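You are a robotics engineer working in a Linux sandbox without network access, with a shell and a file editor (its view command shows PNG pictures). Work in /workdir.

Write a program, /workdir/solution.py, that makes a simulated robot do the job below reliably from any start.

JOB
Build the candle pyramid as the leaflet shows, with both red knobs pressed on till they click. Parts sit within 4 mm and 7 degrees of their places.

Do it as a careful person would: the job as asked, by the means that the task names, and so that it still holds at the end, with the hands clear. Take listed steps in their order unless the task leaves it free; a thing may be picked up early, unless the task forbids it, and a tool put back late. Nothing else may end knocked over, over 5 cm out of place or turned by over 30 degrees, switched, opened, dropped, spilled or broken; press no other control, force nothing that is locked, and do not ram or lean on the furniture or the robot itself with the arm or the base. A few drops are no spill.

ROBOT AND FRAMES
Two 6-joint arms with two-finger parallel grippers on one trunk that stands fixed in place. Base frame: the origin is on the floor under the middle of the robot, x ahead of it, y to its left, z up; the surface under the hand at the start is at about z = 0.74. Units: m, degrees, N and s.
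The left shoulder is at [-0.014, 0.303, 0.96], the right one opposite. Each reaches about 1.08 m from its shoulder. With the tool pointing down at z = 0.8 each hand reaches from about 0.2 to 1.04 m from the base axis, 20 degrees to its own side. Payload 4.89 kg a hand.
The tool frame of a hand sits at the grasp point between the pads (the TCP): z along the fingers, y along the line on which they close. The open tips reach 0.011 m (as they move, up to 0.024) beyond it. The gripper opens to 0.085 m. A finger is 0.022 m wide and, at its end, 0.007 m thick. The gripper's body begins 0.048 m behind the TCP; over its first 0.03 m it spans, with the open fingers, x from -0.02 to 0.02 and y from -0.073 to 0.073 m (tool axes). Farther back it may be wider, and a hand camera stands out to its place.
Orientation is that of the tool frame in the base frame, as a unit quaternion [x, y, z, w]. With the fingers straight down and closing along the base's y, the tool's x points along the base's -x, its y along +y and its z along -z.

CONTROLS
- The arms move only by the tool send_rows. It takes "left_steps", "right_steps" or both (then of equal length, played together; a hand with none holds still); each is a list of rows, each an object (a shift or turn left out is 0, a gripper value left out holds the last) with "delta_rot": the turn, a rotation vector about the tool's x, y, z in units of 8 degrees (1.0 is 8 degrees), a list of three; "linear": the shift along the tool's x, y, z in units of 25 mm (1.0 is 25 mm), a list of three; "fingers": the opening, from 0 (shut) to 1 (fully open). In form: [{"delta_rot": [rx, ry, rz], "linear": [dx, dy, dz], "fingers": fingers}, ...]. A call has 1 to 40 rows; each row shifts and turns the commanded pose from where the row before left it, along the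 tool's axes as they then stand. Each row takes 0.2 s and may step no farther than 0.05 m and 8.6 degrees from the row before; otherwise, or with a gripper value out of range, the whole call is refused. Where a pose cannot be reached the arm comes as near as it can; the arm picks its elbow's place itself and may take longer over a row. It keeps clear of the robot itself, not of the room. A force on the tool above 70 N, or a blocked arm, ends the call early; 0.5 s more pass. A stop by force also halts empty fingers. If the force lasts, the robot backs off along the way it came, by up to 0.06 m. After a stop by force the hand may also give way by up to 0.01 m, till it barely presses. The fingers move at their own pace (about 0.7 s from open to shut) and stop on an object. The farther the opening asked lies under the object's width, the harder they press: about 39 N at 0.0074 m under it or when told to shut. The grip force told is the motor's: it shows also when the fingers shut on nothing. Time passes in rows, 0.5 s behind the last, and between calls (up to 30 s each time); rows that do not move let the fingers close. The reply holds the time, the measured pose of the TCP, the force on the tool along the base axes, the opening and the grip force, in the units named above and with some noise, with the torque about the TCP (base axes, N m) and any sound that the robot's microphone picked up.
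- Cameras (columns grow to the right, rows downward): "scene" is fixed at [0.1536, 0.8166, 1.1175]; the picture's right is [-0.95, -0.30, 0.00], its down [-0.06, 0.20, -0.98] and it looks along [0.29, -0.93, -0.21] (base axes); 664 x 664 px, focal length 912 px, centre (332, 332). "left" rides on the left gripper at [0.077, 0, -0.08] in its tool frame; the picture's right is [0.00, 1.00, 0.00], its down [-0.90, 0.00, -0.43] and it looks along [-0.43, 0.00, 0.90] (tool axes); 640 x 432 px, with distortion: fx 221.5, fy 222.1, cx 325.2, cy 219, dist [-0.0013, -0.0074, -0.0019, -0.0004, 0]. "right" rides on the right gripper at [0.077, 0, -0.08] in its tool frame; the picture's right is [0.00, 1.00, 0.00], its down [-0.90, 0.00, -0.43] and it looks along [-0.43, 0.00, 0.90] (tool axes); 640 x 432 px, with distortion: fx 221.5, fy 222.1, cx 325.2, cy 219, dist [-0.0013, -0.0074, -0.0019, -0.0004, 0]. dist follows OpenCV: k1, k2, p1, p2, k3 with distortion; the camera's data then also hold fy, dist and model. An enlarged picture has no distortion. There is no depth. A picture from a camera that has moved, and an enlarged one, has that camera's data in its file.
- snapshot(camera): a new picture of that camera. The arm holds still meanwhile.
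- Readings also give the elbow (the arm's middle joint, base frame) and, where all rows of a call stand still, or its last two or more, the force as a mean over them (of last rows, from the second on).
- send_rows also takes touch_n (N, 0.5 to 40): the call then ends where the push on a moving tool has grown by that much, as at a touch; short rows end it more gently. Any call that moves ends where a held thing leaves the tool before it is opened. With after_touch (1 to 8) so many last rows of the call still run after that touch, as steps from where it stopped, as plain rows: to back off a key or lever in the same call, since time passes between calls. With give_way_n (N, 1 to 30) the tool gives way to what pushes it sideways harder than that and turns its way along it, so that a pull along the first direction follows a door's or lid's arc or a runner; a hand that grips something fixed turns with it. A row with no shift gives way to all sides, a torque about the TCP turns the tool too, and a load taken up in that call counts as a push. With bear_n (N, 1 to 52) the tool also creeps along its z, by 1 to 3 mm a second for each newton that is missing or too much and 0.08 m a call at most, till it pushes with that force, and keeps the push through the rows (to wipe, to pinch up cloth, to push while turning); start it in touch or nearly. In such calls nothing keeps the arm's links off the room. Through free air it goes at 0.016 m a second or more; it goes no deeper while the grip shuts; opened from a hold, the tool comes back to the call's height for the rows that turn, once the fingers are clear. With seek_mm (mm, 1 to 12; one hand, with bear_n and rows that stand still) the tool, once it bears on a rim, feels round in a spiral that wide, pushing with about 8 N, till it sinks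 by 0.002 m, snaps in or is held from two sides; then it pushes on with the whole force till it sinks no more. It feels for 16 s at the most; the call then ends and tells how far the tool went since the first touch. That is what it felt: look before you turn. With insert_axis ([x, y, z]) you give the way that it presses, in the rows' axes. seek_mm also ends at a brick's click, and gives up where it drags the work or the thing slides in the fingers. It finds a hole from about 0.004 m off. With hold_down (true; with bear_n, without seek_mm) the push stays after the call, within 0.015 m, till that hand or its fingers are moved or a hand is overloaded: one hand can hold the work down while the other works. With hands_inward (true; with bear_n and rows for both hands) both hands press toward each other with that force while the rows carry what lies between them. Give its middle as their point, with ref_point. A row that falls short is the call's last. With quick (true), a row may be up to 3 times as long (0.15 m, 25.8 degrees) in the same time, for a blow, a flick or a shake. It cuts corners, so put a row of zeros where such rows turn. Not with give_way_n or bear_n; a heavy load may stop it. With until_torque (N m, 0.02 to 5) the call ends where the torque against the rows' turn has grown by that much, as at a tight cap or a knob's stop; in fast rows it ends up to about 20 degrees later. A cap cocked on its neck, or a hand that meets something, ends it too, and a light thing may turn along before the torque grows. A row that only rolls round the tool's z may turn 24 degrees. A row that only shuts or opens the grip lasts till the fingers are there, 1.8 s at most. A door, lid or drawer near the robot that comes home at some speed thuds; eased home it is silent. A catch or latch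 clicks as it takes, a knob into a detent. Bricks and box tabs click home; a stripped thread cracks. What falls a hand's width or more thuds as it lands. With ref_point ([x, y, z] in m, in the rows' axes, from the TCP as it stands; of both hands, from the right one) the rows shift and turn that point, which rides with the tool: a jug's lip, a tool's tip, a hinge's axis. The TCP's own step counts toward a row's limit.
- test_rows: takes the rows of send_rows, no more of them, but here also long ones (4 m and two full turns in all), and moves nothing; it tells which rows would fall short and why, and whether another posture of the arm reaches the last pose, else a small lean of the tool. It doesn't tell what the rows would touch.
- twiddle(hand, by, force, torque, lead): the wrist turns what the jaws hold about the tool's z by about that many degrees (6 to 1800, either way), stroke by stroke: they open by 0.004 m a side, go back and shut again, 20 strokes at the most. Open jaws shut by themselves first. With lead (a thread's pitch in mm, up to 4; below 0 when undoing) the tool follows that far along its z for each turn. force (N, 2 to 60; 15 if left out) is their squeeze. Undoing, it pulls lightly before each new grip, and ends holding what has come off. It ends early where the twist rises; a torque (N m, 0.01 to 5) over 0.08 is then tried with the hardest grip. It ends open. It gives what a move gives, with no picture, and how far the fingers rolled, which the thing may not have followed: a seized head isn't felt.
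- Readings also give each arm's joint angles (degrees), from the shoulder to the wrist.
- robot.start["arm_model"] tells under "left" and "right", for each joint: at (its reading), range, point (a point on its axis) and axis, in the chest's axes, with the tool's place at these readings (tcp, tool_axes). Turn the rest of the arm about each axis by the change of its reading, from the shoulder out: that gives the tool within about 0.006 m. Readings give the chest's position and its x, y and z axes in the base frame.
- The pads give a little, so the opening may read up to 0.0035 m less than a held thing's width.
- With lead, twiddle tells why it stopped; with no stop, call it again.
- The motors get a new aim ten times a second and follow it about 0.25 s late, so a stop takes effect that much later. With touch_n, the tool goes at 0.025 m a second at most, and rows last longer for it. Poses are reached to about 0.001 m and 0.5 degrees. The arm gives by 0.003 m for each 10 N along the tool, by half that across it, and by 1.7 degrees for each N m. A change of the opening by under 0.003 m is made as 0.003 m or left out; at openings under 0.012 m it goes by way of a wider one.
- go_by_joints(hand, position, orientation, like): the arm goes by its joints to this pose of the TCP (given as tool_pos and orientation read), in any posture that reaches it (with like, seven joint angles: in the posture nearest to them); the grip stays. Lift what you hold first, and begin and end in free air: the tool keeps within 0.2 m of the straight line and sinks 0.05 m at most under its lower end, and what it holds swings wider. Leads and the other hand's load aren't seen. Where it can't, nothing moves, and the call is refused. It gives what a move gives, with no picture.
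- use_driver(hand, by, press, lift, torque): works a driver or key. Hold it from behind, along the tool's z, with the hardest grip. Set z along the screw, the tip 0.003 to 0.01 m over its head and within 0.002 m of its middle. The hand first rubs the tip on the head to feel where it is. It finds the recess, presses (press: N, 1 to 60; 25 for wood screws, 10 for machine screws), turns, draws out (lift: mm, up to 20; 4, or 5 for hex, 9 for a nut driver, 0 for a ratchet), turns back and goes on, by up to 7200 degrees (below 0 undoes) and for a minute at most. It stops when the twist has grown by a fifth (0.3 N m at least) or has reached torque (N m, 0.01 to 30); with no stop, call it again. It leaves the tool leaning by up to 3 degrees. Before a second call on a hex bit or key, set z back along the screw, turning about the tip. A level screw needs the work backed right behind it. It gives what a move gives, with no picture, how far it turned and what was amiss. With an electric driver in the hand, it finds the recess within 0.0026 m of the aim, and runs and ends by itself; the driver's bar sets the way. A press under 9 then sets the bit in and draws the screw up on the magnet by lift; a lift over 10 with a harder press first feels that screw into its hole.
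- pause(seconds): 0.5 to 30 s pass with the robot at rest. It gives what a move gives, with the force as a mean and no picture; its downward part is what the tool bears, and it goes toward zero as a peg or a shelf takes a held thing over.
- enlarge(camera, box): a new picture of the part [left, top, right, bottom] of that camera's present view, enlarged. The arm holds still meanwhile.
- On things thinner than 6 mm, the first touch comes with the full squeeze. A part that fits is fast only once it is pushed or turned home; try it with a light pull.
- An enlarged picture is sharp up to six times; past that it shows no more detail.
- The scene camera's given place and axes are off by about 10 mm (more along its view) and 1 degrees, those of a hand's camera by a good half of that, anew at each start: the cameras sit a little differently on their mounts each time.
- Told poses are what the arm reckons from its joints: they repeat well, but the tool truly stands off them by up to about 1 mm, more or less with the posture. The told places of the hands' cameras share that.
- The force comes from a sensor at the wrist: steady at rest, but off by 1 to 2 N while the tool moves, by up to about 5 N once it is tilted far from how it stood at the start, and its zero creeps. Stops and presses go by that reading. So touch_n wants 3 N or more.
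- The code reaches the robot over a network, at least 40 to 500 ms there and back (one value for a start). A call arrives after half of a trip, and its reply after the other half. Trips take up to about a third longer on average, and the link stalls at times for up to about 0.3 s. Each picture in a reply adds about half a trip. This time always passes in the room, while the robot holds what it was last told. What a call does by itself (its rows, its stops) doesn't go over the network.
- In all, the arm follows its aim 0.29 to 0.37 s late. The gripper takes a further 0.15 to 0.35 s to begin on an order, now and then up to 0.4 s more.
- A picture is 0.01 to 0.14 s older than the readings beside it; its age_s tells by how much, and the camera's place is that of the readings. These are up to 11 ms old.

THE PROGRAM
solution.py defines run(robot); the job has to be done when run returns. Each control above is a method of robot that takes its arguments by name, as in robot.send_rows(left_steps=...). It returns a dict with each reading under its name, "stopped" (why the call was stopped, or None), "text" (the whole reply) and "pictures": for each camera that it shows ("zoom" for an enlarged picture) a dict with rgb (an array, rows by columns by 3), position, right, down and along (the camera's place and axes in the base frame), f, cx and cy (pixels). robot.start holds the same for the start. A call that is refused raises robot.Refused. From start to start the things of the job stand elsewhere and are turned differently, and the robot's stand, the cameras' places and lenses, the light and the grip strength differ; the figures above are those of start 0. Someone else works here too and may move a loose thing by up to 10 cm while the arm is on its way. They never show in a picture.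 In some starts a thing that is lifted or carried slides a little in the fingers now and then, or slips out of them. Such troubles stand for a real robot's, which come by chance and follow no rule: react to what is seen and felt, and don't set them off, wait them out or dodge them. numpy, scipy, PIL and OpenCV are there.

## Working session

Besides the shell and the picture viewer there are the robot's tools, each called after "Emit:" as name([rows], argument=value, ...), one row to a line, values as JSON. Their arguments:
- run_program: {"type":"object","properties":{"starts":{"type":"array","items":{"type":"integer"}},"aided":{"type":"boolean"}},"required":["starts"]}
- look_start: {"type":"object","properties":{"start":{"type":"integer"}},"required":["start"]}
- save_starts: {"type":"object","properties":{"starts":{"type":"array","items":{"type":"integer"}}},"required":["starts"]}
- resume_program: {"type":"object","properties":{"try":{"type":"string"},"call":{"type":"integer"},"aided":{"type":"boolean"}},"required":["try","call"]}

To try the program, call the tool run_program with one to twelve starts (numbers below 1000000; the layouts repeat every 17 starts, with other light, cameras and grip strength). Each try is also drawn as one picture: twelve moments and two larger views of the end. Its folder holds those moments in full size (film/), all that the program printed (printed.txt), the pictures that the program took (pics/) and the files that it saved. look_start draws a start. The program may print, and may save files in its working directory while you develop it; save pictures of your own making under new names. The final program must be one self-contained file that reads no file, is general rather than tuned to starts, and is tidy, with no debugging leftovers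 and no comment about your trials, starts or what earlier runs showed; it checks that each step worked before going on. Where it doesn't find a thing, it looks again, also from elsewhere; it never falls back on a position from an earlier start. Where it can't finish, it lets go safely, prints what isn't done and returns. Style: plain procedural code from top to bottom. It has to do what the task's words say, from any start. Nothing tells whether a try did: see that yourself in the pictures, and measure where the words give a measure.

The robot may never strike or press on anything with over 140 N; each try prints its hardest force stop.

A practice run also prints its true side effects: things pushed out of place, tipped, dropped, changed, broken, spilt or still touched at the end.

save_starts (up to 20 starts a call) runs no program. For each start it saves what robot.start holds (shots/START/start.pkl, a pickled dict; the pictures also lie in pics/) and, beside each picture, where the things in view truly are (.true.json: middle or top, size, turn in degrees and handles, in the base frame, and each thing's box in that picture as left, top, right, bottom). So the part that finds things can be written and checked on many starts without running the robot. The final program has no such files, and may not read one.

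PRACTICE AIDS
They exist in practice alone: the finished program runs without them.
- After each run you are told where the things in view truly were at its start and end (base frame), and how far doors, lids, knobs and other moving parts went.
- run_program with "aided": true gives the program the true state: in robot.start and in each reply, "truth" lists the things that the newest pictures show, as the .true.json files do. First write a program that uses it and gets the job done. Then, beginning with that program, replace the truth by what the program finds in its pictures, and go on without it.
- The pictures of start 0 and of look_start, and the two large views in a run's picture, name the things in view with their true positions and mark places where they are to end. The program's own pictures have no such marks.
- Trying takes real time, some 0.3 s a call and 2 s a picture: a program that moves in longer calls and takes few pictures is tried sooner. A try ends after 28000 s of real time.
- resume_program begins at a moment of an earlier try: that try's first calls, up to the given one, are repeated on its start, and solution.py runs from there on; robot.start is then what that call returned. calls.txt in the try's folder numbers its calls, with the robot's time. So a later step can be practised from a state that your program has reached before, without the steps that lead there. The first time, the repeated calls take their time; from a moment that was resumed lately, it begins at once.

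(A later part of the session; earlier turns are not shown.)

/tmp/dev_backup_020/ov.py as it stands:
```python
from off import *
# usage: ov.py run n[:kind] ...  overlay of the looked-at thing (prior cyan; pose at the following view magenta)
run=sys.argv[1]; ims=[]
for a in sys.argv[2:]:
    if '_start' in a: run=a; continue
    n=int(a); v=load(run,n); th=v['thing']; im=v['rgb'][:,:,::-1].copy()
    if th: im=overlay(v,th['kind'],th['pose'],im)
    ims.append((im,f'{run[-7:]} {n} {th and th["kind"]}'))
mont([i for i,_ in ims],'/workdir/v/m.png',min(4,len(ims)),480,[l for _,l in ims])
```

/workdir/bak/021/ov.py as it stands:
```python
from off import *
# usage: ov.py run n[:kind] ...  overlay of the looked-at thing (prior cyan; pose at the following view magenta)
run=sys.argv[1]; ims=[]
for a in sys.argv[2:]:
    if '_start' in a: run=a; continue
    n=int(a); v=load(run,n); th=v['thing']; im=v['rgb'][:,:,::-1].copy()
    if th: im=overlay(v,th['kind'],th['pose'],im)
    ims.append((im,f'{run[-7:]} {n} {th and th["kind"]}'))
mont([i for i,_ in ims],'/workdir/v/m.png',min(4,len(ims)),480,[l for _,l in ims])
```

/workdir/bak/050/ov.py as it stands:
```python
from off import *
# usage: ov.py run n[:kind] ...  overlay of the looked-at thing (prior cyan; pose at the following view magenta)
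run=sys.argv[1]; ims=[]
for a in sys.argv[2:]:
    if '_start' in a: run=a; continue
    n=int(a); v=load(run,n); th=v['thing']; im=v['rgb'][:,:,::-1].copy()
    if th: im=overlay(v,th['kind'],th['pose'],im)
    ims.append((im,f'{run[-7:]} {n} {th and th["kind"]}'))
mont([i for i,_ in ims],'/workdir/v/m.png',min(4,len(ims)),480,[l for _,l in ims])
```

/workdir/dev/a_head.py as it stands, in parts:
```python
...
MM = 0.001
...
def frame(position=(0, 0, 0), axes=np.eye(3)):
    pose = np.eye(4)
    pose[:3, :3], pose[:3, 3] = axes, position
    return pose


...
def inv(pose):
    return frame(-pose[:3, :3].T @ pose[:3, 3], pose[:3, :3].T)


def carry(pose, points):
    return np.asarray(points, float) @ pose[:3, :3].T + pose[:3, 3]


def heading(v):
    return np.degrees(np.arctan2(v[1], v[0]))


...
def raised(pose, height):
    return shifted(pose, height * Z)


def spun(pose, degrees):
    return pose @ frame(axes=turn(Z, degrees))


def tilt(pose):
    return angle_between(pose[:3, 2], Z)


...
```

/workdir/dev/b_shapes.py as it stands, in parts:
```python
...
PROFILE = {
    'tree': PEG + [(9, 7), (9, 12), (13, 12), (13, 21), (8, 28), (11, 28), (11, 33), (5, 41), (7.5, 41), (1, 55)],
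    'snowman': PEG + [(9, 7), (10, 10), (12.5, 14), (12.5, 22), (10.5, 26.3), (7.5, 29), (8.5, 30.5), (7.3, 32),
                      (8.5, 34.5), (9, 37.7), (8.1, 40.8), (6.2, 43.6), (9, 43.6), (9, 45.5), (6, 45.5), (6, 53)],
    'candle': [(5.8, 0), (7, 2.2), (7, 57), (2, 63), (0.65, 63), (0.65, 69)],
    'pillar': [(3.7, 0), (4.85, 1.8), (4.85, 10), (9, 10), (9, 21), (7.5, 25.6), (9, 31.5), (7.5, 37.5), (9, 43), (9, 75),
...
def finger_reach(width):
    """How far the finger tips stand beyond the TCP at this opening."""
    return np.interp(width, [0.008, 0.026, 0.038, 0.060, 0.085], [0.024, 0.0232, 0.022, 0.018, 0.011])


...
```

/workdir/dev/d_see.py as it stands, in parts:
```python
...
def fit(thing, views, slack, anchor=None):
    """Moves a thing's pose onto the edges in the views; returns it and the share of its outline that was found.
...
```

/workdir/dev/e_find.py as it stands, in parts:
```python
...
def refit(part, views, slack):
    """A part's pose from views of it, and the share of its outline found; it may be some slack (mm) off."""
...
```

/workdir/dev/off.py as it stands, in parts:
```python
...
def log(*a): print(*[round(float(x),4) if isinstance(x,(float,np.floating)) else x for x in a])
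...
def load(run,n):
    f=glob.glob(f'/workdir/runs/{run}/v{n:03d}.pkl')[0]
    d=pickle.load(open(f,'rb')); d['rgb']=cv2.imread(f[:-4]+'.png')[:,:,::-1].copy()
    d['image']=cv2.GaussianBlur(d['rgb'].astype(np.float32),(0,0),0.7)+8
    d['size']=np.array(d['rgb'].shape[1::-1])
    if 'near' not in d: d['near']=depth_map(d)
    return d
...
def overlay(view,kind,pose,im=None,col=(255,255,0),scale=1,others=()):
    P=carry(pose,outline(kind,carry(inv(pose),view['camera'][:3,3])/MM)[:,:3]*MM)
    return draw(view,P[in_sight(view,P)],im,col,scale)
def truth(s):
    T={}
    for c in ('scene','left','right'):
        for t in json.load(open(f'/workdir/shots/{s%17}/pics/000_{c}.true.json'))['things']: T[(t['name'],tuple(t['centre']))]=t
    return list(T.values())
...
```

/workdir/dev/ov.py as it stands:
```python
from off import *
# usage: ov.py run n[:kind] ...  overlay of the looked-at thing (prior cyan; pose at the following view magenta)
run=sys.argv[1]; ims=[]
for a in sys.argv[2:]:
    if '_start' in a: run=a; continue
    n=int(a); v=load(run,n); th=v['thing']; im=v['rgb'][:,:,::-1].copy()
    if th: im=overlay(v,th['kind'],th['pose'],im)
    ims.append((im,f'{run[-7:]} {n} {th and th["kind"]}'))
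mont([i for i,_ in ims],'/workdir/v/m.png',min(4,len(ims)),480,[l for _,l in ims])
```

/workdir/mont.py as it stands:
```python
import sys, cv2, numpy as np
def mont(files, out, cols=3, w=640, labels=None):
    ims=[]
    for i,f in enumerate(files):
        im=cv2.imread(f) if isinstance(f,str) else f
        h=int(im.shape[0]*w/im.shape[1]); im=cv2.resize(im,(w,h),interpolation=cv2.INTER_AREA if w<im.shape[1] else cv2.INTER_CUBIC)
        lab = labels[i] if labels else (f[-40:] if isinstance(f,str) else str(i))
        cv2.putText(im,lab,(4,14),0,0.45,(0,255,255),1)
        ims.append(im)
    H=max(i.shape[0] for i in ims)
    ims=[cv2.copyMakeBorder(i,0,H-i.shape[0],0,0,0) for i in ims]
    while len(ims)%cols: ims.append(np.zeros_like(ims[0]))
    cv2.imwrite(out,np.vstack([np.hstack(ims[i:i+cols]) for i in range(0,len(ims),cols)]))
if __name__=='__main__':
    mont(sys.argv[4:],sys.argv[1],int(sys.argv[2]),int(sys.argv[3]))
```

```bash
cd /workdir/runs && sed -n 132,170p 063_start338/log.txt | grep -v -E "found|last|review [a-z]" | cut -c1-300; echo; sed -n 116,200p 063_start339/log.txt | grep -v -E "found|last|review [a-z]" | cut -c1-200 | head -30;  echo; sed -n 205,300p 063_start341/log.txt | grep -v -E "found|last|review [a-z]" | cut -c1-200 | head -40
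```

```text
[498|311]   shut 13.5 [-0.1 -0.1  0.2] [-0.14  0.13 -0.06]
[500|312]    carry [[0.42, 0.21, 0.85], [0.42, 0.21, 0.85], [0.42, 0.13, 0.85], [0.64, -0.02, 0.85], [0.64, -0.02, 0.84]]
[509|320]   base [65, 66] share 0.86 moved [ 2.06 -0.85  0.59] -0.04 0.02
[512|323]    grip 67 0.81 0.78
[512|323]   grip 67 share 0.81 shift [ 0.11 -0.02  0.51] foot [-0.45 -0.24  0.5 ] turn [-0.2   0.81 -0.  ]
[542|342]   twist [ 0.27 -0.31 -0.67] 14:0 13:0 12:0 11:-1 9:0 8:0 8:2 6:2 5:1 4:1 3:2 1:1 0:2 -1:3 -1:4 -1:7 [np.int64(12), np.int64(-12)]
[552|352]   inspect candle [68, 69] share 0.75 moved [-0.47 -0.08 -0.18] at [ 0.64 -0.02  0.75] tilt 0.32
[552|352]   seated candle True 0.65 -0.18 0.32 False
[552|352] candle (-51, 51, -11) right ('slant', 0, 'wide', 14, 'firm', np.float64(11.0), 'cost', np.float64(0.01)) 
[562|359]   inspect candle [70, 71] share 0.81 moved [ 0.34 -1.31  0.6 ] at [0.47 0.16 0.74] tilt 0.34
[562|359] candle (-51, 51, -11) right ('slant', 0, 'wide', 14, 'firm', np.float64(11.0), 'cost', np.float64(0.01)) 
[574|366]   shut 14.0 [ 0.2  0.  -0.4] [-0.76 -0.72  0.07]
[576|367]    carry [[0.47, 0.16, 0.85], [0.47, 0.16, 0.85], [0.7, 0.06, 0.85], [0.7, 0.06, 0.84]]
[584|375]   base [72, 73] share 0.79 moved [-0.09  0.07 -0.29] -0.04 0.03
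[586|378]    grip 74 0.54 0.72
[586|378]   grip 74 share 0.72 shift [-1.1   0.02 -0.78] foot [ 2.33 -0.2  -0.65] turn [ 0.08 -4.68 -0.  ]
[620|399]   twist [ 0.59 -0.17 -2.5 ] 14:0 14:1 13:0 11:0 10:0 8:0 8:3 7:3 6:3 5:5 4:3 3:4 2:4 1:4 -1:5 -2:4 -2:4 -2:8 [np.int64(12), np.int64(-12)]
[634|410]   inspect candle [75, 76] share 0.76 moved [-0.96  0.19 -2.8 ] at [0.7  0.06 0.75] tilt 3.73
[634|410]   seated candle True 1.29 -2.87 3.73 False
[645|416]   shut 14.0 [ 0.   0.1 -0.4] [0.07 0.23 0.45]
[645|417]    grip 77 0.56 0.85
[645|417]   grip 77 share 0.85 shift [ 1.77  0.01 -0.77] foot [ 8.19 -2.6  -0.75] turn [ 0.76 -9.29  0.  ]
[648|419]   lower [ 0.1  -0.2  -3.18] [ 1.1 -0.9 -2. ] False []
[658|427]   inspect candle [78, 79] share 0.88 moved [-4.79  1.61 -0.4 ] at [0.7  0.06 0.75] tilt 5.08
[658|427]   seated candle True 2.0 -0.54 5.08 False
[658|427] TROUBLE the candle is not in its seat
[679|442] overview right [80, 81, 82, 83]
[701|456] overview left [84, 85, 86, 87]
[701|456]   find base 0.77 0.8 [0.63 0.05 0.76] -125.66
[714|465] review [88, 89, 90] 0.95 [-0.78 -0.26 -0.92]
[714|465] small board 0.68 0.9
[714|465] large board 0.53 0.84

[526|350] candle (-51, -51, -11) right ('slant', 0, 'wide', 14, 'firm', np.float64(11.0), 'cost', np.float64(0.03)) 
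[537|357]   inspect candle [65, 66] share 0.9 moved [ 0.57 -0.25 -1.48] at [0.49 0.18 0.75] tilt 0.28
[537|357] candle (-51, -51, -11) right ('slant', 0, 'wide', 14, 'firm', np.float64(11.0), 'cost', np.float64(0.01)) 
[547|363]   shut 14.0 [ 0.  -0.2 -0.1] [-0.46  0.16 -0.67]
[554|369]    carry [[0.6, 0.08, 0.84], [0.6, 0.08, 0.86], [0.53, -0.01, 0.86], [0.6, -0.01, 0.86], [0.6, -0.01, 0.84]]
[559|372]   base [67, 68] share 0.75 moved [ 0.19 -0.09  0.26] 0.06 0.07
[561|374] DROP ('candle', 2) [-50.92 -50.64  20.57]
[564|377]    grip 69 0.41 0.37
[564|377]    grip 69 0.41 0.45
[564|378]   grip 70 share 0.87 shift [  1.62   0.23 -25.15] foot [  0.67   0.7  -25.15] turn [-0.01  1.07 -0.  ]
[567|379]    lost stopped in row 1 (right hand): the held thing left the tool; the commanded pose is now the measured one 0.0 [0.58 0.02 0.76] []
[567|379] TROUBLE the candle slipped out of the fingers
[588|394] overview right [71, 72, 73, 74]
[606|405] overview left [75, 76, 77]
[606|405]   find base 0.64 0.78 [0.65 0.02 0.76] -44.89
[620|414] review [78, 79, 80] 0.96 [ 0.26 -0.22  0.23]
[628|420]   inspect tree [81, 82] share 0.32 moved [ 0.93 -2.7   0.23] at [ 0.63 -0.    0.76] tilt 8.73
[633|426]    near 0.8 [(0.27, 19), (0.21, 163), (0.2, 38), (0.18, 164), (0.18, 121)]
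[633|426]   again tree [83, 84] share 0.87 moved [0.32 0.28 3.26] tilt 14.25
[633|426]   seated tree True 6.35 2.41 14.25 False
[650|432]   shut 26.0 [-1.5 -0.7  0.8] [-0.33 -0.2  -0.65]
[650|433]    grip 85 0.87 0.87
[650|433]   grip 85 share 0.87 shift [-0.2  -0.23 -0.35] foot [ 0.01 -0.11 -0.38] turn [ 0.31 -0.19 -0.  ]
[658|437]   dip [ 0.01 -0.72  0.91] 2.7:-0.2:0 1.4:0.5:0 0.9:3.1:0
[667|446]   inspect tree [86, 87] share 0.75 moved [-0.06  0.38  0.85] at [ 0.63 -0.    0.76] tilt 0.16
[667|446]   seated tree True 0.33 0.85 0.16 False
[667|446] small board 0.65 0.9
[667|446] large board 0.49 0.85
[667|446] candle (-51, -51, -11) left ('slant', 0, 'wide', 14, 'firm', np.float64(11.0), 'cost', np.float64(0.05)) 
[694|453]   inspect candle [88, 89] share 0.91 moved [0.24 0.28 8.46] at [0.58 0.02 0.76] tilt 1.77

[921|582]   inspect candle [113, 114] share 0.9 moved [-0.14  0.66  2.09] at [0.47 0.25 0.75] tilt 0.03
[921|582] candle (51, -51, -11) right ('slant', 0, 'wide', 14, 'firm', np.float64(11.0), 'cost', np.float64(0.01)) 
[930|587]   shut 14.0 [-0.1  0.4  1.1] [ 0.37  0.02 -0.73]
[932|588]    carry [[0.47, 0.25, 0.85], [0.47, 0.25, 0.85], [0.44, 0.18, 0.85], [0.56, -0.02, 0.85], [0.63, -0.0, 0.85], [0.63, -0.0, 0.84]]
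[939|592] DROP ('candle', 3) [24.93  7.75 61.05]
[942|594]    lost None 0.0 [0.66 0.05 0.82] []
[942|594] TROUBLE the candle slipped out of the fingers
[960|608] overview right [115, 116, 117, 118]
[978|619] overview left [119, 120, 121]
[978|619]   find base 0.67 0.78 [0.64 0.07 0.76] -53.23
[991|628] review [122, 123, 124] 0.98 [ 0.11  0.41 -0.17]
[991|628] small board 0.65 0.92
[991|628] large board 0.5 0.8
[991|628]   ranked [0.58, 0.52, 0.52]
[991|628]    near 0.9 [(0.33, 90), (0.3, 90), (0.3, 90), (0.3, 90), (0.3, 87)]
[991|628]   stray knob 0.33 [0.67 0.06 0.81] 89.89
[991|628] knob (70, 0, 112) left None 
[1028|634]   inspect knob [125, 126] share 0.14 moved [ 0.19  0.65 -0.  ] at [0.68 0.05 0.76] tilt 0.12
[1034|640]    near 0.9 [(0.26, 90), (0.26, 90), (0.24, 90), (0.21, 90), (0.2, 90)]
[1034|640]   again knob [127, 128] share 0.15 moved [4.33 1.4  0.  ] tilt 0.2
[1034|640] TROUBLE the knob is not where it was
[1070|656] overview right [129, 130, 131, 132]
[1088|670] overview left [133, 134, 135, 136]
[1088|670]   find base 0.6 0.75 [0.64 0.07 0.76] -53.11
[1101|679] review [137, 138, 139] 0.99 [-0.15  0.02  0.02]
[1101|679] small board 0.64 0.92
[1101|679] large board 0.48 0.76
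[1101|679]   ranked [0.55, 0.5, 0.48]
[1101|679]    near 0.9 [(0.73, 179), (0.73, 1), (0.71, 1), (0.7, 1), (0.58, 173)]
[1101|679]   stray candle 0.73 [0.66 0.05 0.77] 0.89
[1101|679] candle (51, -51, -11) left ('slant', 0, 'wide', 14, 'firm', np.float64(11.0), 'cost', np.float64(0.01)) 
[1135|685]   inspect candle [140, 141] share 0.9 moved [-0.48 -0.38 -0.64] at [0.66 0.05 0.77] tilt 0.1
[1135|685] candle (51, -51, -11) left ('slant', 0, 'wide', 14, 'firm', np.float64(11.0), 'cost', np.float64(0.0)) 
[1147|692]   shut 13.5 [ 0.  -0.2  0.2] [-0.79 -0.56 -0.28]
[1156|701]   base [142, 143] share 0.71 moved [-0.09  0.07 -0.04] 0.01 0.04
[1158|704]    grip 144 0.88 0.87
[1158|704]   grip 144 share 0.88 shift [ 0.2  -0.14  0.56] foot [-0.01 -0.04  0.57] turn [0.22 0.22 0.  ]
[1187|722]   twist [ 0.29 -0.45 -0.19] 14:0 13:0 12:0 11:0 9:0 8:2 7:1 6:2 5:0 4:2 2:2 1:2 0:2 0:5 0:7 [np.int64(12), np.int64(-12)]
[1199|732]   inspect candle [145, 146] share 0.9 moved [ 0.04 -0.2  -0.81] at [ 0.63 -0.    0.75] tilt 0.2
[1199|732]   seated candle True 0.12 -0.81 0.2 False
```

```bash
cd /workdir/dev && python3 ov.py 063_start338 72 74 75 76 77 78 79 91 92 88 89 90; sed -n 95,132p ../runs/063_start338/log.txt | grep -E "twist|seated|base|grip .* share" | cut -c1-260
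```

```text
[311|186]   grip 46 share 0.76 shift [-0.98 -0.07 -1.05] foot [-0.85  0.78 -1.05] turn [ 0.47  0.41 -0.  ]
[345|214]   seated snowman True 1.77 0.05 0.42 False
[382|233]   grip 53 share 0.98 shift [-0.09  0.   -0.39] foot [-0.37 -0.03  0.1 ] turn [ 0.08 -0.37 -0.  ]
[437|267]   grip 58 share 0.82 shift [-0.85 -0.04 -0.71] foot [-0.97 -0.35 -0.5 ] turn [-0.48  0.48 -0.  ]
[471|291]   seated tree True 1.17 0.19 0.14 False
[475|297]   seated snowman True 0.97 -0.03 0.21 False
```

View /workdir/v/m.png

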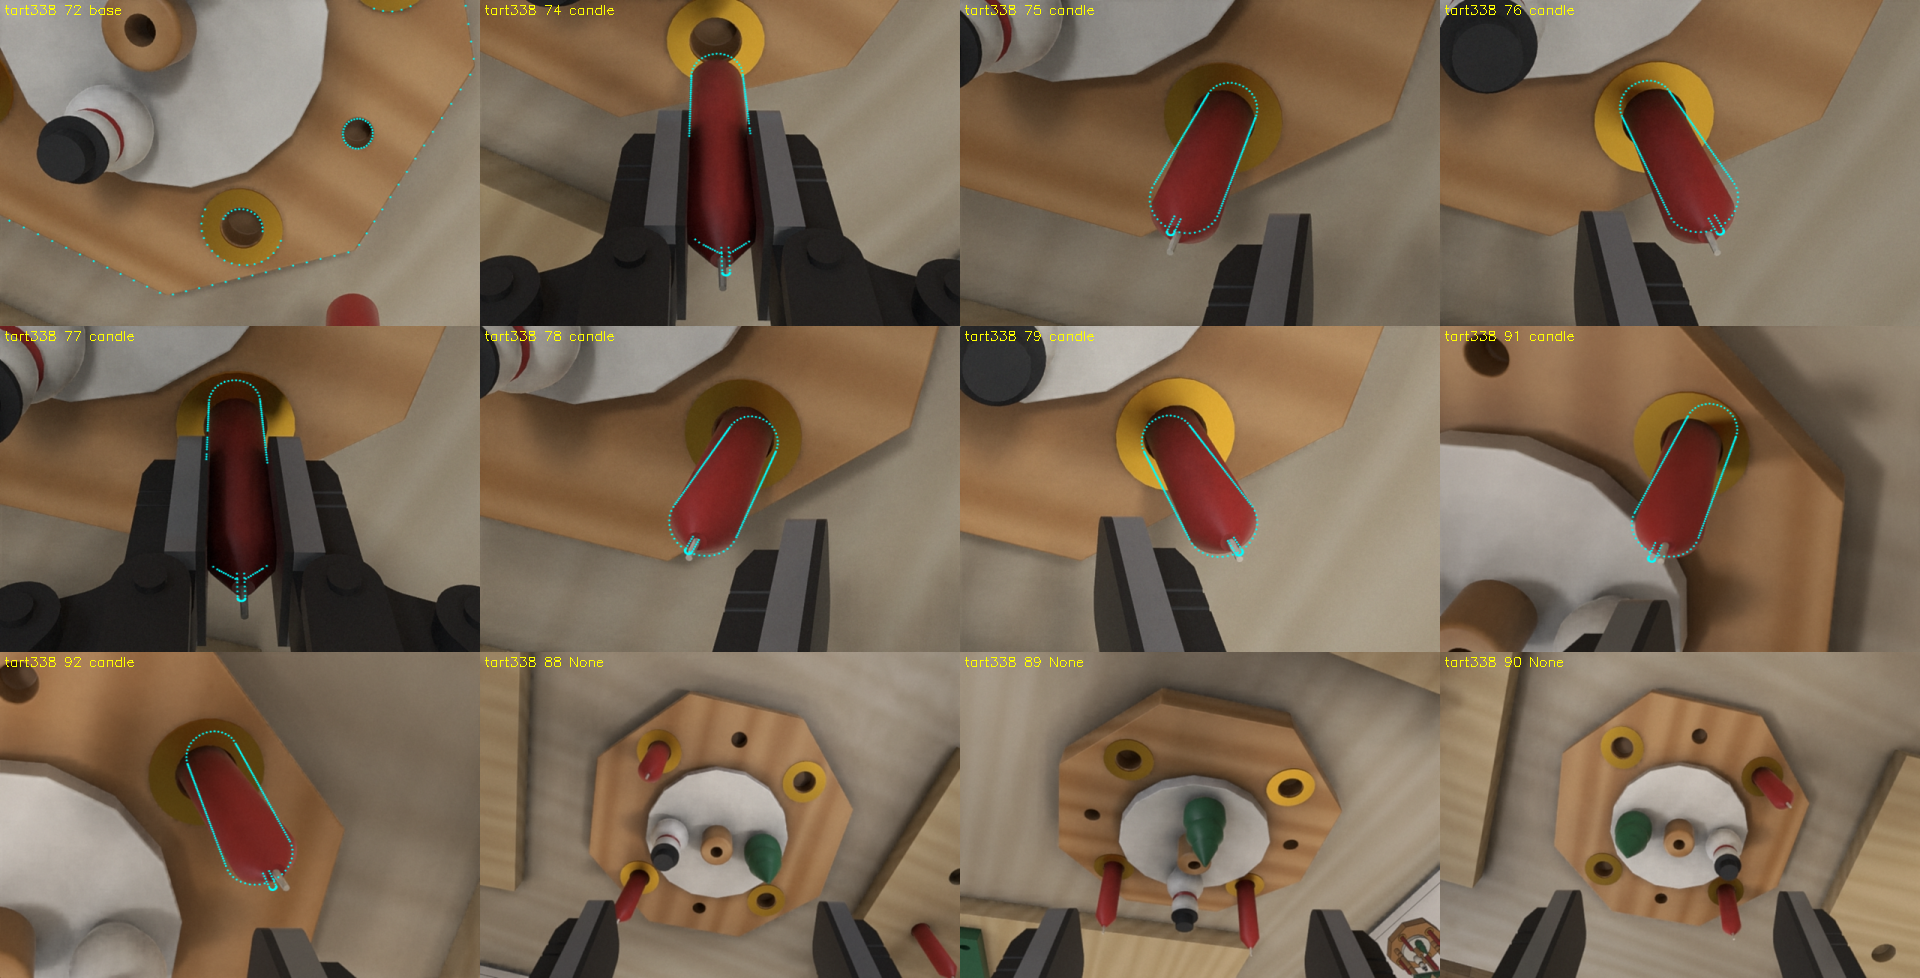

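```bash
cd /workdir/dev && cat > t54.py <<'E'
from off import *
run='063_start338'
print([ (t['centre'],t['size']) for t in truth(338) if 'candle' in t['name']])
for ns in ((63,64),(70,71),(68,69),(75,76),(78,79),(91,92)):
    V=[load(run,n) for n in ns]; th=V[0]['thing']
    for sl in (2,4):
        p,s=refit(th,V,sl); print(ns,sl,round(s,2),p[:3,3],round(tilt(p),1), th['pose'][:3,3])
    for dz in (-3,3):
        p,s=refit(dict(th,pose=raised(th['pose'],dz*MM)),V,2); print('    ',dz,round(s,2),p[:3,3],round(tilt(p),1))
for n in (67,74,77):
    v=load(run,n); part=v['thing']; part['pose']=v['tool']@part['grip']
    pads = carry(inv(part['grip']), (finger_reach(part['width']) - 0.009) * Z)
    anchor = spun(part['pose'], heading(part['grip'][1, :3]) - 90) @ frame(pads * Z)
    for sl in ((0.4, 0.4, 0.7, 0.5, 1, 0),(0.4,0.4,4,0.5,1,0),(3, 0.4, 4, 2.5, 6, 0)):
        pose,s=fit(part,[v],sl,anchor); D=inv(anchor) @ pose @ inv(part['pose']) @ anchor
        print(n,sl,round(s,2),D[:3,3]/MM,Rotation.from_matrix(D[:3,:3]).as_rotvec(degrees=True))
E
python3 t54.py; python3 ov.py 063_start338 63 64 70 71 67 74 68 69; sed -n 1,20p ../runs/063_start338/log.txt | cut -c1-200
```

```text
[([0.419, 0.212, 0.778], [0.014, 0.014, 0.063]), ([0.469, 0.164, 0.778], [0.014, 0.014, 0.063]), ([0.457, 0.252, 0.778], [0.014, 0.014, 0.063]), ([0.508, 0.204, 0.778], [0.014, 0.014, 0.063])]
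(63, 64) 2 0.84 [0.4198 0.2125 0.7457] 0.1 [0.4192 0.2111 0.7466]
(63, 64) 4 0.92 [0.4199 0.2126 0.7451] 0.2 [0.4192 0.2111 0.7466]
     -3 0.92 [0.4198 0.2126 0.7451] 0.2
     3 0.91 [0.4198 0.2126 0.7453] 0.2
(70, 71) 2 0.8 [0.4707 0.1641 0.7441] 0.4 [0.4703 0.1654 0.7438]
(70, 71) 4 0.81 [0.4707 0.1641 0.7444] 0.3 [0.4703 0.1654 0.7438]
     -3 0.72 [0.4707 0.1641 0.741 ] 0.4
     3 0.79 [0.4708 0.1641 0.7461] 0.7
(68, 69) 2 0.75 [ 0.6428 -0.0195  0.7484] 0.3 [ 0.6433 -0.0195  0.7486]
(68, 69) 4 0.75 [ 0.6428 -0.0195  0.7484] 0.3 [ 0.6433 -0.0195  0.7486]
     -3 0.87 [ 0.6429 -0.0196  0.748 ] 0.4
     3 0.78 [ 0.6428 -0.0196  0.7484] 0.4
(75, 76) 2 0.76 [0.703  0.0627 0.7455] 3.7 [0.7039 0.0625 0.7483]
(75, 76) 4 0.77 [0.7028 0.0627 0.7449] 4.0 [0.7039 0.0625 0.7483]
     -3 0.75 [0.7029 0.0627 0.7451] 3.9
     3 0.89 [0.703  0.0626 0.748 ] 3.9
(78, 79) 2 0.88 [0.6992 0.0641 0.7479] 5.1 [0.7039 0.0625 0.7483]
(78, 79) 4 0.88 [0.6991 0.0641 0.7479] 5.2 [0.7039 0.0625 0.7483]
     -3 0.81 [0.6991 0.0641 0.7474] 5.0
     3 0.88 [0.6992 0.0641 0.748 ] 5.0
(91, 92) 2 0.81 [0.6977 0.0644 0.7475] 5.2 [0.7016 0.0632 0.7468]
(91, 92) 4 0.82 [0.6977 0.0644 0.7475] 5.3 [0.7016 0.0632 0.7468]
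     -3 0.76 [0.6974 0.0641 0.7473] 5.5
     3 0.78 [0.6977 0.0644 0.7476] 5.3
67 (0.4, 0.4, 0.7, 0.5, 1, 0) 0.81 [ 0.1098 -0.0159  0.5113] [-0.2032  0.8133 -0.    ]
67 (0.4, 0.4, 4, 0.5, 1, 0) 0.71 [-0.0412 -0.0204  0.7981] [-0.1774  0.4855 -0.    ]
67 (3, 0.4, 4, 2.5, 6, 0) 0.78 [ 0.3588 -0.0004  0.2118] [-0.2343  1.078  -0.    ]
74 (0.4, 0.4, 0.7, 0.5, 1, 0) 0.54 [ 0.3425 -0.1045  0.6084] [ 0.2415 -0.524  -0.    ]
74 (0.4, 0.4, 4, 0.5, 1, 0) 0.69 [ 0.1624 -0.1119  1.0907] [ 0.2861 -1.244  -0.    ]
74 (3, 0.4, 4, 2.5, 6, 0) 0.72 [-1.095   0.0197 -0.7797] [ 0.0757 -4.6802 -0.    ]
77 (0.4, 0.4, 0.7, 0.5, 1, 0) 0.56 [ 0.0909 -0.0571  0.3121] [-0.0858  0.199  -0.    ]
77 (0.4, 0.4, 4, 0.5, 1, 0) 0.53 [-0.0348 -0.0087 -3.3937] [ 0.0174 -0.0592  0.    ]
77 (3, 0.4, 4, 2.5, 6, 0) 0.85 [ 1.7706  0.0085 -0.7665] [ 0.7599 -9.2867  0.    ]
[3|3]   find base 0.84 0.92 [0.64 0.05 0.75] 53.33
[9|8]   find base 1.15 0.99 [0.63 0.06 0.76] -126.68
[14|11]   find base 1.07 1.0 [0.63 0.05 0.76] -126.86
[18|14]   find base 0.94 0.98 [0.63 0.05 0.76] -126.84
[24|17]   find base 1.0 0.97 [0.63 0.06 0.75] -126.86
[28|20]   find base 1.11 0.98 [0.63 0.06 0.76] -126.8
[30|23]   find base 1.18 0.97 [0.63 0.06 0.75] -126.91
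[35|26]   find base 1.14 0.97 [0.64 0.06 0.76] -126.93
[39|29]   find base 1.16 0.94 [0.64 0.05 0.76] -126.94
[39|29] mount right 8 [-4.27  0.27 -4.63] [ 0.13 -0.23 -0.42] [0.64 0.05 0.76] -126.91 [2.04 0.7  1.47 0.49 0.88 0.93 1.21 0.79]
[46|32] small board 0.73 0.91
[46|32] large board 0.68 0.93
[55|41] overview right [10, 11, 12, 13]
[64|46]   find base 1.17 0.99 [0.63 0.05 0.76] -126.73
[69|49]   find base 1.18 1.0 [0.63 0.06 0.76] -126.82
[73|52]   find base 1.05 1.0 [0.63 0.06 0.76] -126.87
[79|55]   find base 1.11 0.96 [0.63 0.05 0.76] -126.87
[82|58]   find base 1.18 0.99 [0.63 0.05 0.76] -126.85
[85|61]   find base 1.18 0.97 [0.63 0.05 0.76] -126.89
[90|64]   find base 1.18 0.94 [0.63 0.05 0.76] -126.83
```

View /workdir/v/m.png

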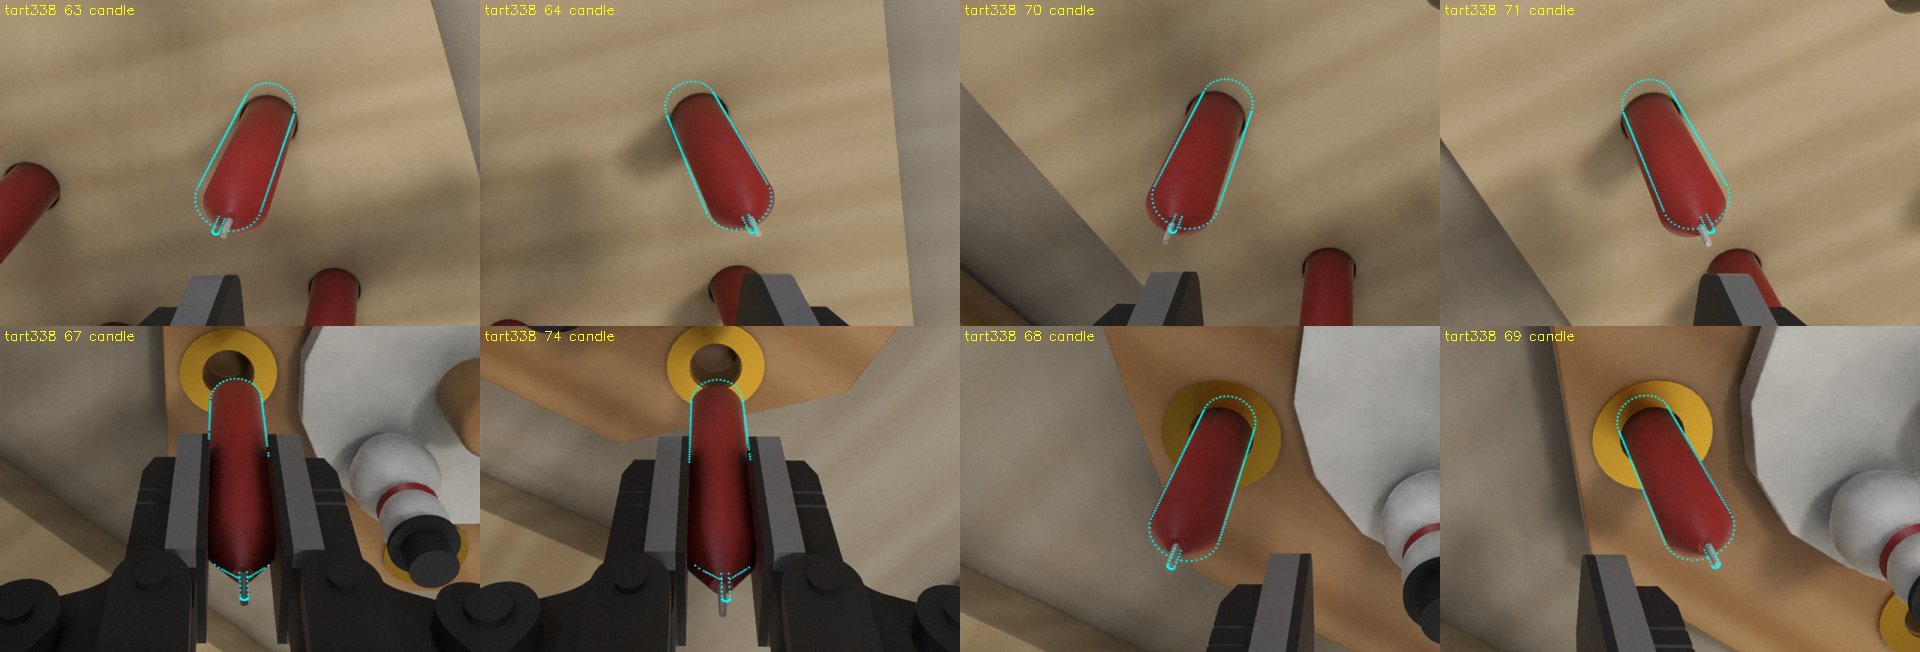

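```bash
cd /workdir/dev && cat > t55.py <<'E'
from off import *
run='063_start338'
for ns in ((63,64),(70,71),(68,69),(75,76)):
    V=[load(run,n) for n in ns]; th=V[0]['thing']
    p,s=refit(th,V,2)
    out=[]
    for dz in np.arange(-4,6,1.):
        q,s=fit(dict(th,pose=raised(p,dz*MM)),V,(1,1,0.05,1,1,0)); out.append(f'{q[2,3]*1000:.1f}:{s:.2f}')
    print(ns,' '.join(out))
ims=[]
for n in (67,74,77):
    v=load(run,n); part=v['thing']; part['pose']=v['tool']@part['grip']
    pads = carry(inv(part['grip']), (finger_reach(part['width']) - 0.009) * Z)
    anchor = spun(part['pose'], heading(part['grip'][1, :3]) - 90) @ frame(pads * Z)
    out=[]
    for dz in np.arange(-4,6,1.):
        st=dict(part,pose=part['pose']@frame(dz*MM*Z))
        pose,s=fit(st,[v],(0.6,0.4,0.05,0.5,1,0),anchor); D=inv(anchor) @ pose @ inv(part['pose']) @ anchor
        out.append(f'{dz}:{s:.2f}({D[0,3]/MM:.1f},{Rotation.from_matrix(D[:3,:3]).as_rotvec(degrees=True)[1]:.1f})')
        if dz in (0,3) and n<77: ims.append(overlay(v,'candle',pose))
    print(n,' '.join(out))
mont(ims,'/workdir/v/m.png',2,900)
E
python3 t55.py
cd ../runs; python3 - <<'E'
import glob,re,numpy as np
rows=[]
for f in sorted(glob.glob('0[3-6]*/log.txt')):
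    L=open(f).read().split('\n'); g=None
    for l in L:
        m=re.search(r'\]   grip \d+ share (\S+) shift \[(.*?)\] foot .* turn \[(.*?)\]',l)
        if m: g=(float(m[1]),[float(x) for x in m[2].split()],[float(x) for x in m[3].split()])
        m=re.search(r'twist \[(.*?)\]',l)
        if m: tw=[float(x) for x in m[1].split()]
        m=re.search(r'seated (candle|pillar|spindle) True (\S+) (\S+) (\S+)',l)
        if m and g: rows.append((f[:12],m[1],g[0],g[1][0],g[1][2],g[2][1],tw[2] if m[1]!='spindle' else 0,float(m[2]),float(m[3]),float(m[4]))); g=None
for k in ('candle','pillar','spindle'):
    R=[r for r in rows if r[1]==k]; A=np.array([r[2:] for r in R]); print(k,len(R),'sd',A.std(0).round(2),'mean',A.mean(0).round(2))
    for r in R:
        if abs(r[5])>2.5 or r[9]>2.5 or abs(r[6])>2: print('  ',r)
E
```

```text
(63, 64) 741.7:0.74 742.7:0.77 743.7:0.81 744.7:0.86 745.7:0.80 746.7:0.80 747.7:0.71 748.7:0.69 749.7:0.67 750.7:0.65
(70, 71) 740.1:0.72 741.1:0.73 742.1:0.77 743.1:0.79 744.1:0.79 745.1:0.86 746.1:0.79 747.1:0.77 748.1:0.69 749.1:0.67
(68, 69) 744.4:0.66 745.4:0.67 746.4:0.64 747.4:0.69 748.4:0.76 749.4:0.76 750.4:0.60 751.4:0.69 752.4:0.55 753.4:0.54
(75, 76) 741.6:0.73 742.6:0.68 743.5:0.71 744.6:0.76 745.5:0.76 746.5:0.76 747.5:0.81 748.5:0.81 749.5:0.76 750.5:0.69
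67 -4.0:0.59(0.2,0.3) -3.0:0.52(0.5,-0.0) -2.0:0.71(0.4,-0.4) -1.0:0.65(0.1,-0.2) 0.0:0.74(-0.1,0.2) 1.0:0.70(-0.2,0.3) 2.0:0.63(-0.8,-0.8) 3.0:0.44(0.1,-0.0) 4.0:0.43(-0.2,0.1) 5.0:0.41(-0.3,-0.0)
74 -4.0:0.62(0.1,-0.2) -3.0:0.49(0.3,-0.1) -2.0:0.50(0.4,-0.0) -1.0:0.49(0.3,-0.0) 0.0:0.57(0.9,-0.4) 1.0:0.61(0.6,-0.6) 2.0:0.71(0.5,-0.1) 3.0:0.77(0.1,0.1) 4.0:0.76(-0.7,-0.5) 5.0:0.39(-1.2,-1.3)
77 -4.0:0.47(-0.0,0.0) -3.0:0.52(0.1,0.2) -2.0:0.46(-0.1,-0.0) -1.0:0.54(0.3,0.2) 0.0:0.48(0.3,0.2) 1.0:0.50(0.3,0.2) 2.0:0.39(0.2,0.2) 3.0:0.63(0.5,0.6) 4.0:0.63(-0.2,-0.2) 5.0:0.62(-0.9,-1.1)Traceback (most recent call last):
  File "<stdin>", line 11, in <module>
NameError: name 'tw' is not defined
```

View /workdir/v/m.png

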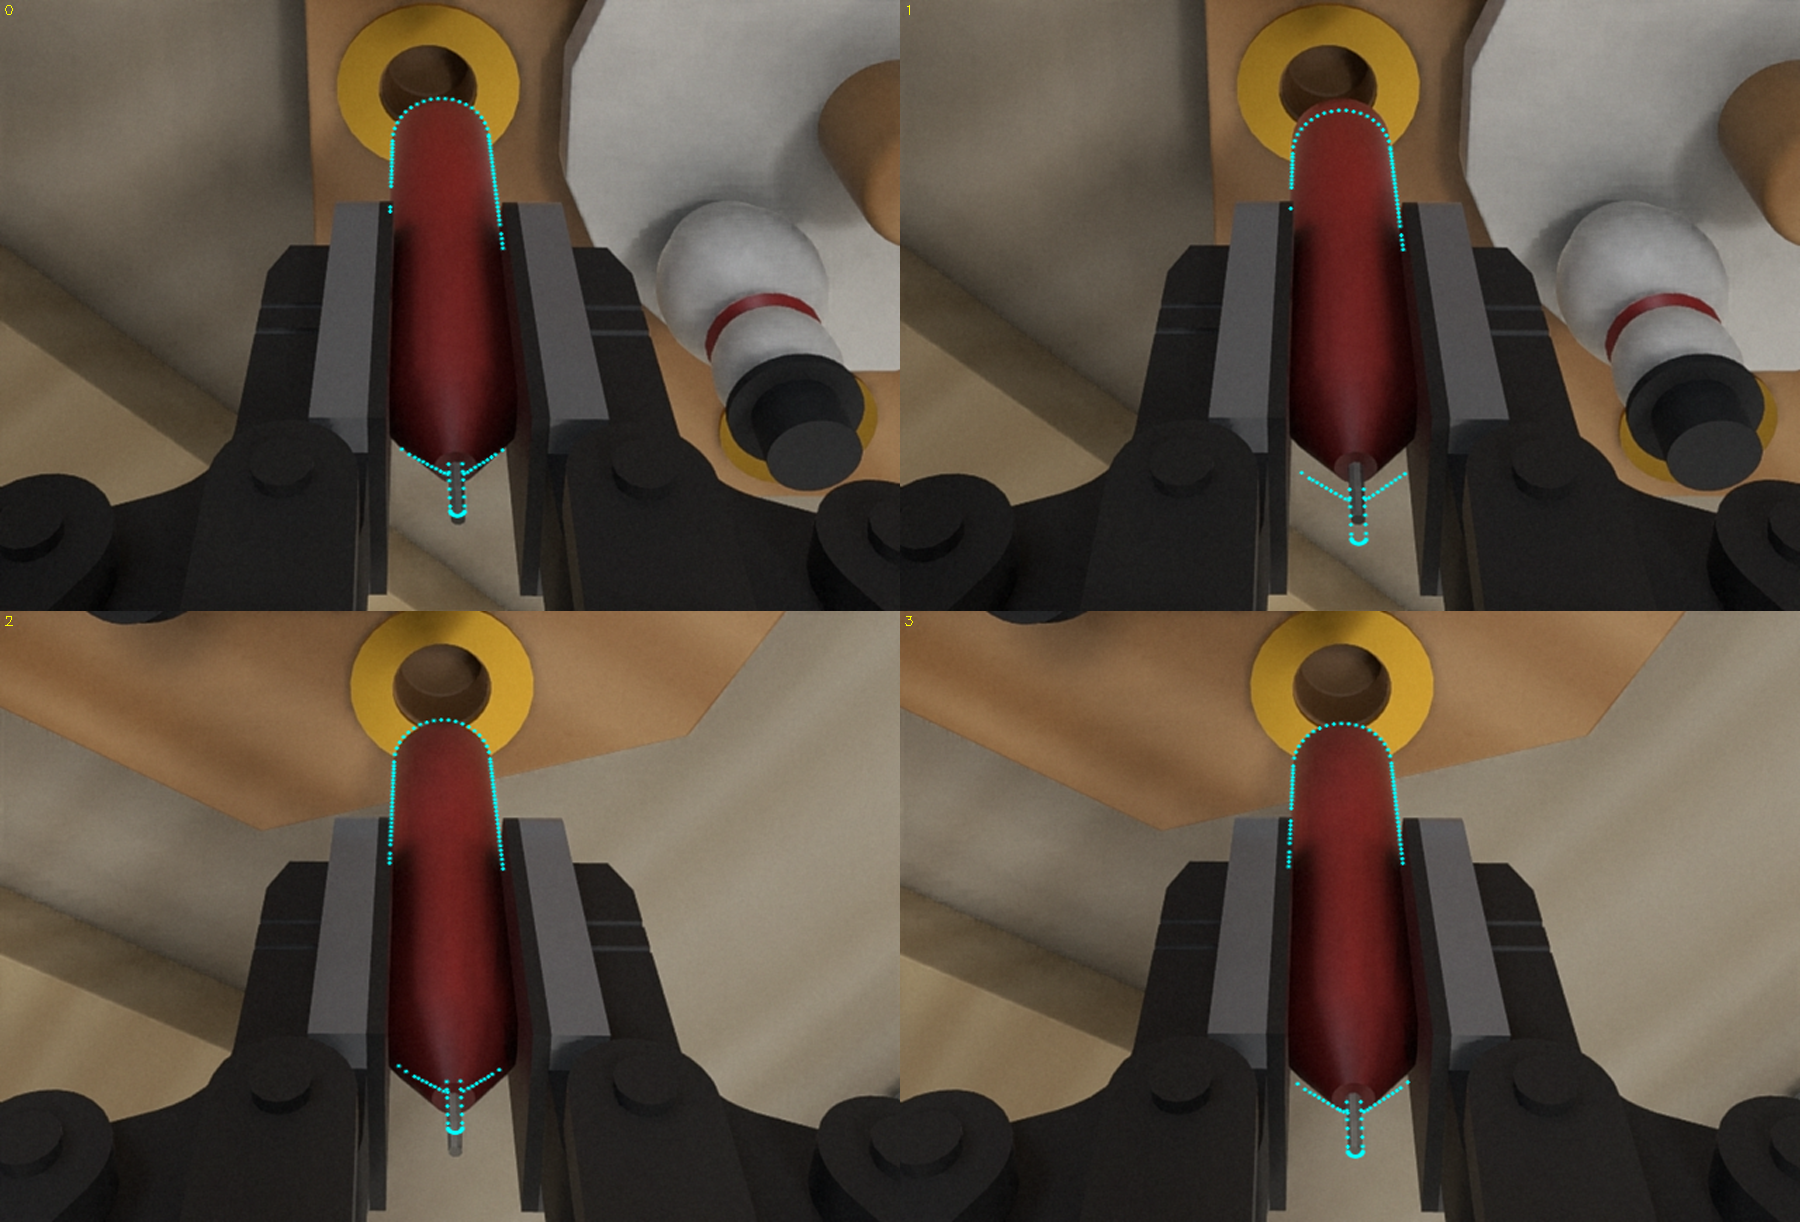

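```bash
cd /workdir/runs; cat > /workdir/dev/st1.py <<'E'
import glob,re,sys,numpy as np
rows=[]
for f in sorted(glob.glob(sys.argv[1]+'/log.txt')):
    L=open(f).read().split('\n'); g=None; tw=[0,0,0]
    for l in L:
        m=re.search(r'\]   grip \d+ share (\S+) shift \[(.*?)\] foot .* turn \[(.*?)\]',l)
        if m: g=(float(m[1]),[float(x) for x in m[2].split()],[float(x) for x in m[3].split()])
        m=re.search(r'twist \[(.*?)\]',l)
        if m: tw=[float(x) for x in m[1].split()]
        m=re.search(r'seated (candle|pillar|spindle) True (\S+) (\S+) (\S+)',l)
        if m and g: rows.append((f[:12],m[1],g[0],g[1][0],g[1][2],g[2][1],tw[2] if m[1]!='spindle' else 0,float(m[2]),float(m[3]),float(m[4]))); g=None
print('share x z turn | twistz | aside above tilt')
for k in ('candle','pillar','spindle'):
    R=[r for r in rows if r[1]==k]; A=np.array([r[2:] for r in R]); print(k,len(R),'sd',A.std(0).round(2),'mean',A.mean(0).round(2))
    for r in R:
        if abs(r[5])>2.5 or r[9]>2.5 or abs(r[6])>2: print('  ',r)
E
python3 /workdir/dev/st1.py '0[3-6]*'
cd /workdir/dev; cat > t56.py <<'E'
from off import *
import off,re
# candle views
def cases(runs):
    G,I=[],[]
    for run in runs:
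        L=open(f'/workdir/runs/{run}/log.txt').read().split('\n'); kind=None
        for l in L:
            m=re.search(r'inspect (\w+) \[(\d+), (\d+)\]',l)
            if m: kind=m[1]; I.append((run,kind,int(m[2]),int(m[3])))
            m=re.search(r'\]   grip (\d+) share',l)
            if m: G.append((run,kind,int(m[1])))
    return G,I
if __name__=='__main__':
    runs=[r.split('/')[-1] for r in sorted(glob.glob('/workdir/runs/062*'))]
    G,I=cases(runs)
    G=[g for g in G if g[1]=='candle'][::2]; I=[i for i in I if i[1]=='candle'][::4]
    GV=[load(r,n) for r,_,n in G]; IV=[[load(r,a),load(r,b)] for r,_,a,b in I]
    def score():
        a=[]
        for v in GV:
            part=v['thing']; p=v['tool']@part['grip']
            a.append(max(fit(dict(part,pose=p@frame(dz*MM*Z)),[v],(0.6,0.4,0.7,0.5,1,0),p@frame(0.045*Z))[1] for dz in (-1.5,0,1.5)))
        b=[]
        for V in IV:
            p,s=refit(V[0]['thing'],V,3)
            b.append(max(fit(dict(V[0]['thing'],pose=raised(p,dz*MM)),V,(1,1,0.7,1,1,0))[1] for dz in (-1.5,0,1.5)))
        return np.mean(a).round(3),np.mean(b).round(3)
    for sh,r,top,w in [(57,2,63,69),(56,2,63,69),(55,2,63,69),(54,2,63,69),(55,2,64,69),(55,2,63,70),(55,2.3,63,69),(55,1.7,63,69),(55,2,63,68.3)]:
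        PROFILE['candle'][:]=[(5.8, 0), (7, 2.2), (7, sh), (r, top), (0.65, top), (0.65, w)]
        print(sh,r,top,w,score(),flush=True)
E
timeout 550 python3 t56.py
```

```text
share x z turn | twistz | aside above tilt
candle 101 sd [0.06 0.62 0.92 1.32 0.9  0.57 0.45 1.31] mean [ 0.8   0.46  0.27  0.26 -0.63  0.63 -0.53  0.91]
   ('036_start218', 'candle', 0.83, -1.61, 0.23, -3.28, -1.9, 0.88, -0.54, 2.92)
   ('058_start307', 'candle', 0.69, 0.11, 0.4, 0.22, -2.47, 0.52, 0.13, 0.19)
   ('058_start307', 'candle', 0.74, 0.32, -0.83, 0.68, -2.32, 0.22, -1.13, 0.33)
   ('061_start313', 'candle', 0.63, 2.87, 6.8, -0.65, -5.03, 1.24, -0.1, 0.34)
   ('061_start315', 'candle', 0.78, 1.06, 0.81, 0.73, -2.75, 0.4, -0.41, 0.85)
   ('061_start315', 'candle', 0.74, -0.13, -0.21, 0.11, -0.27, 3.07, -0.87, 7.86)
   ('061_start315', 'candle', 0.77, -0.67, -0.64, 1.7, -0.27, 1.02, 1.22, 6.06)
   ('061_start315', 'candle', 0.66, -0.98, -0.1, 2.74, -0.27, 1.0, 0.94, 3.64)
   ('062_start325', 'candle', 0.77, -1.07, 0.76, -2.94, -1.66, 0.46, -0.45, 2.86)
   ('062_start325', 'candle', 0.7, 0.09, 0.57, 0.66, -2.32, 0.26, -0.4, 0.72)
   ('063_start336', 'candle', 0.8, 1.41, -1.63, 1.38, -2.19, 1.1, -1.43, 1.32)
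   ('063_start338', 'candle', 0.72, -1.1, -0.78, -4.68, -2.5, 1.29, -2.87, 3.73)
   ('063_start338', 'candle', 0.85, 1.77, -0.77, -9.29, -2.5, 2.0, -0.54, 5.08)
   ('063_start338', 'candle', 0.58, -0.09, 2.9, 1.57, 1.6, 3.27, 0.72, 6.9)
pillar 47 sd [ 0.1   0.76  1.68  2.32  2.46 12.84 11.23 15.95] mean [ 0.81  0.19 -0.48 -0.24  0.1   3.92 -1.64  4.2 ]
   ('061_start313', 'pillar', 0.62, 1.03, -1.11, -13.51, -13.29, 50.52, -50.55, 73.82)
   ('061_start313', 'pillar', 0.49, -3.38, 2.22, -1.7, 6.15, 22.34, 8.26, 18.14)
   ('061_start313', 'pillar', 0.6, 0.49, -9.72, -6.67, 6.15, 23.59, 9.84, 18.79)
   ('061_start313', 'pillar', 0.73, -1.38, 3.29, 4.57, 4.74, 69.68, -57.7, 81.58)
spindle 20 sd [ 0.08  0.04  0.24  0.26  0.   23.95 17.2  16.48] mean [ 0.82 -0.04 -0.07  0.05  0.    6.17 -3.51  4.08]
   ('063_start341', 'spindle', 0.63, -0.06, 0.88, -0.66, 0, 110.57, -78.47, 75.91)
57 2 63 69 (np.float64(0.799), np.float64(0.857))
56 2 63 69 (np.float64(0.891), np.float64(0.92))
55 2 63 69 (np.float64(0.808), np.float64(0.803))
54 2 63 69 (np.float64(0.799), np.float64(0.827))
55 2 64 69 (np.float64(0.767), np.float64(0.782))
55 2 63 70 (np.float64(0.766), np.float64(0.771))
55 2.3 63 69 (np.float64(0.756), np.float64(0.786))
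55 1.7 63 69 (np.float64(0.731), np.float64(0.793))
55 2 63 68.3 (np.float64(0.762), np.float64(0.874))
```

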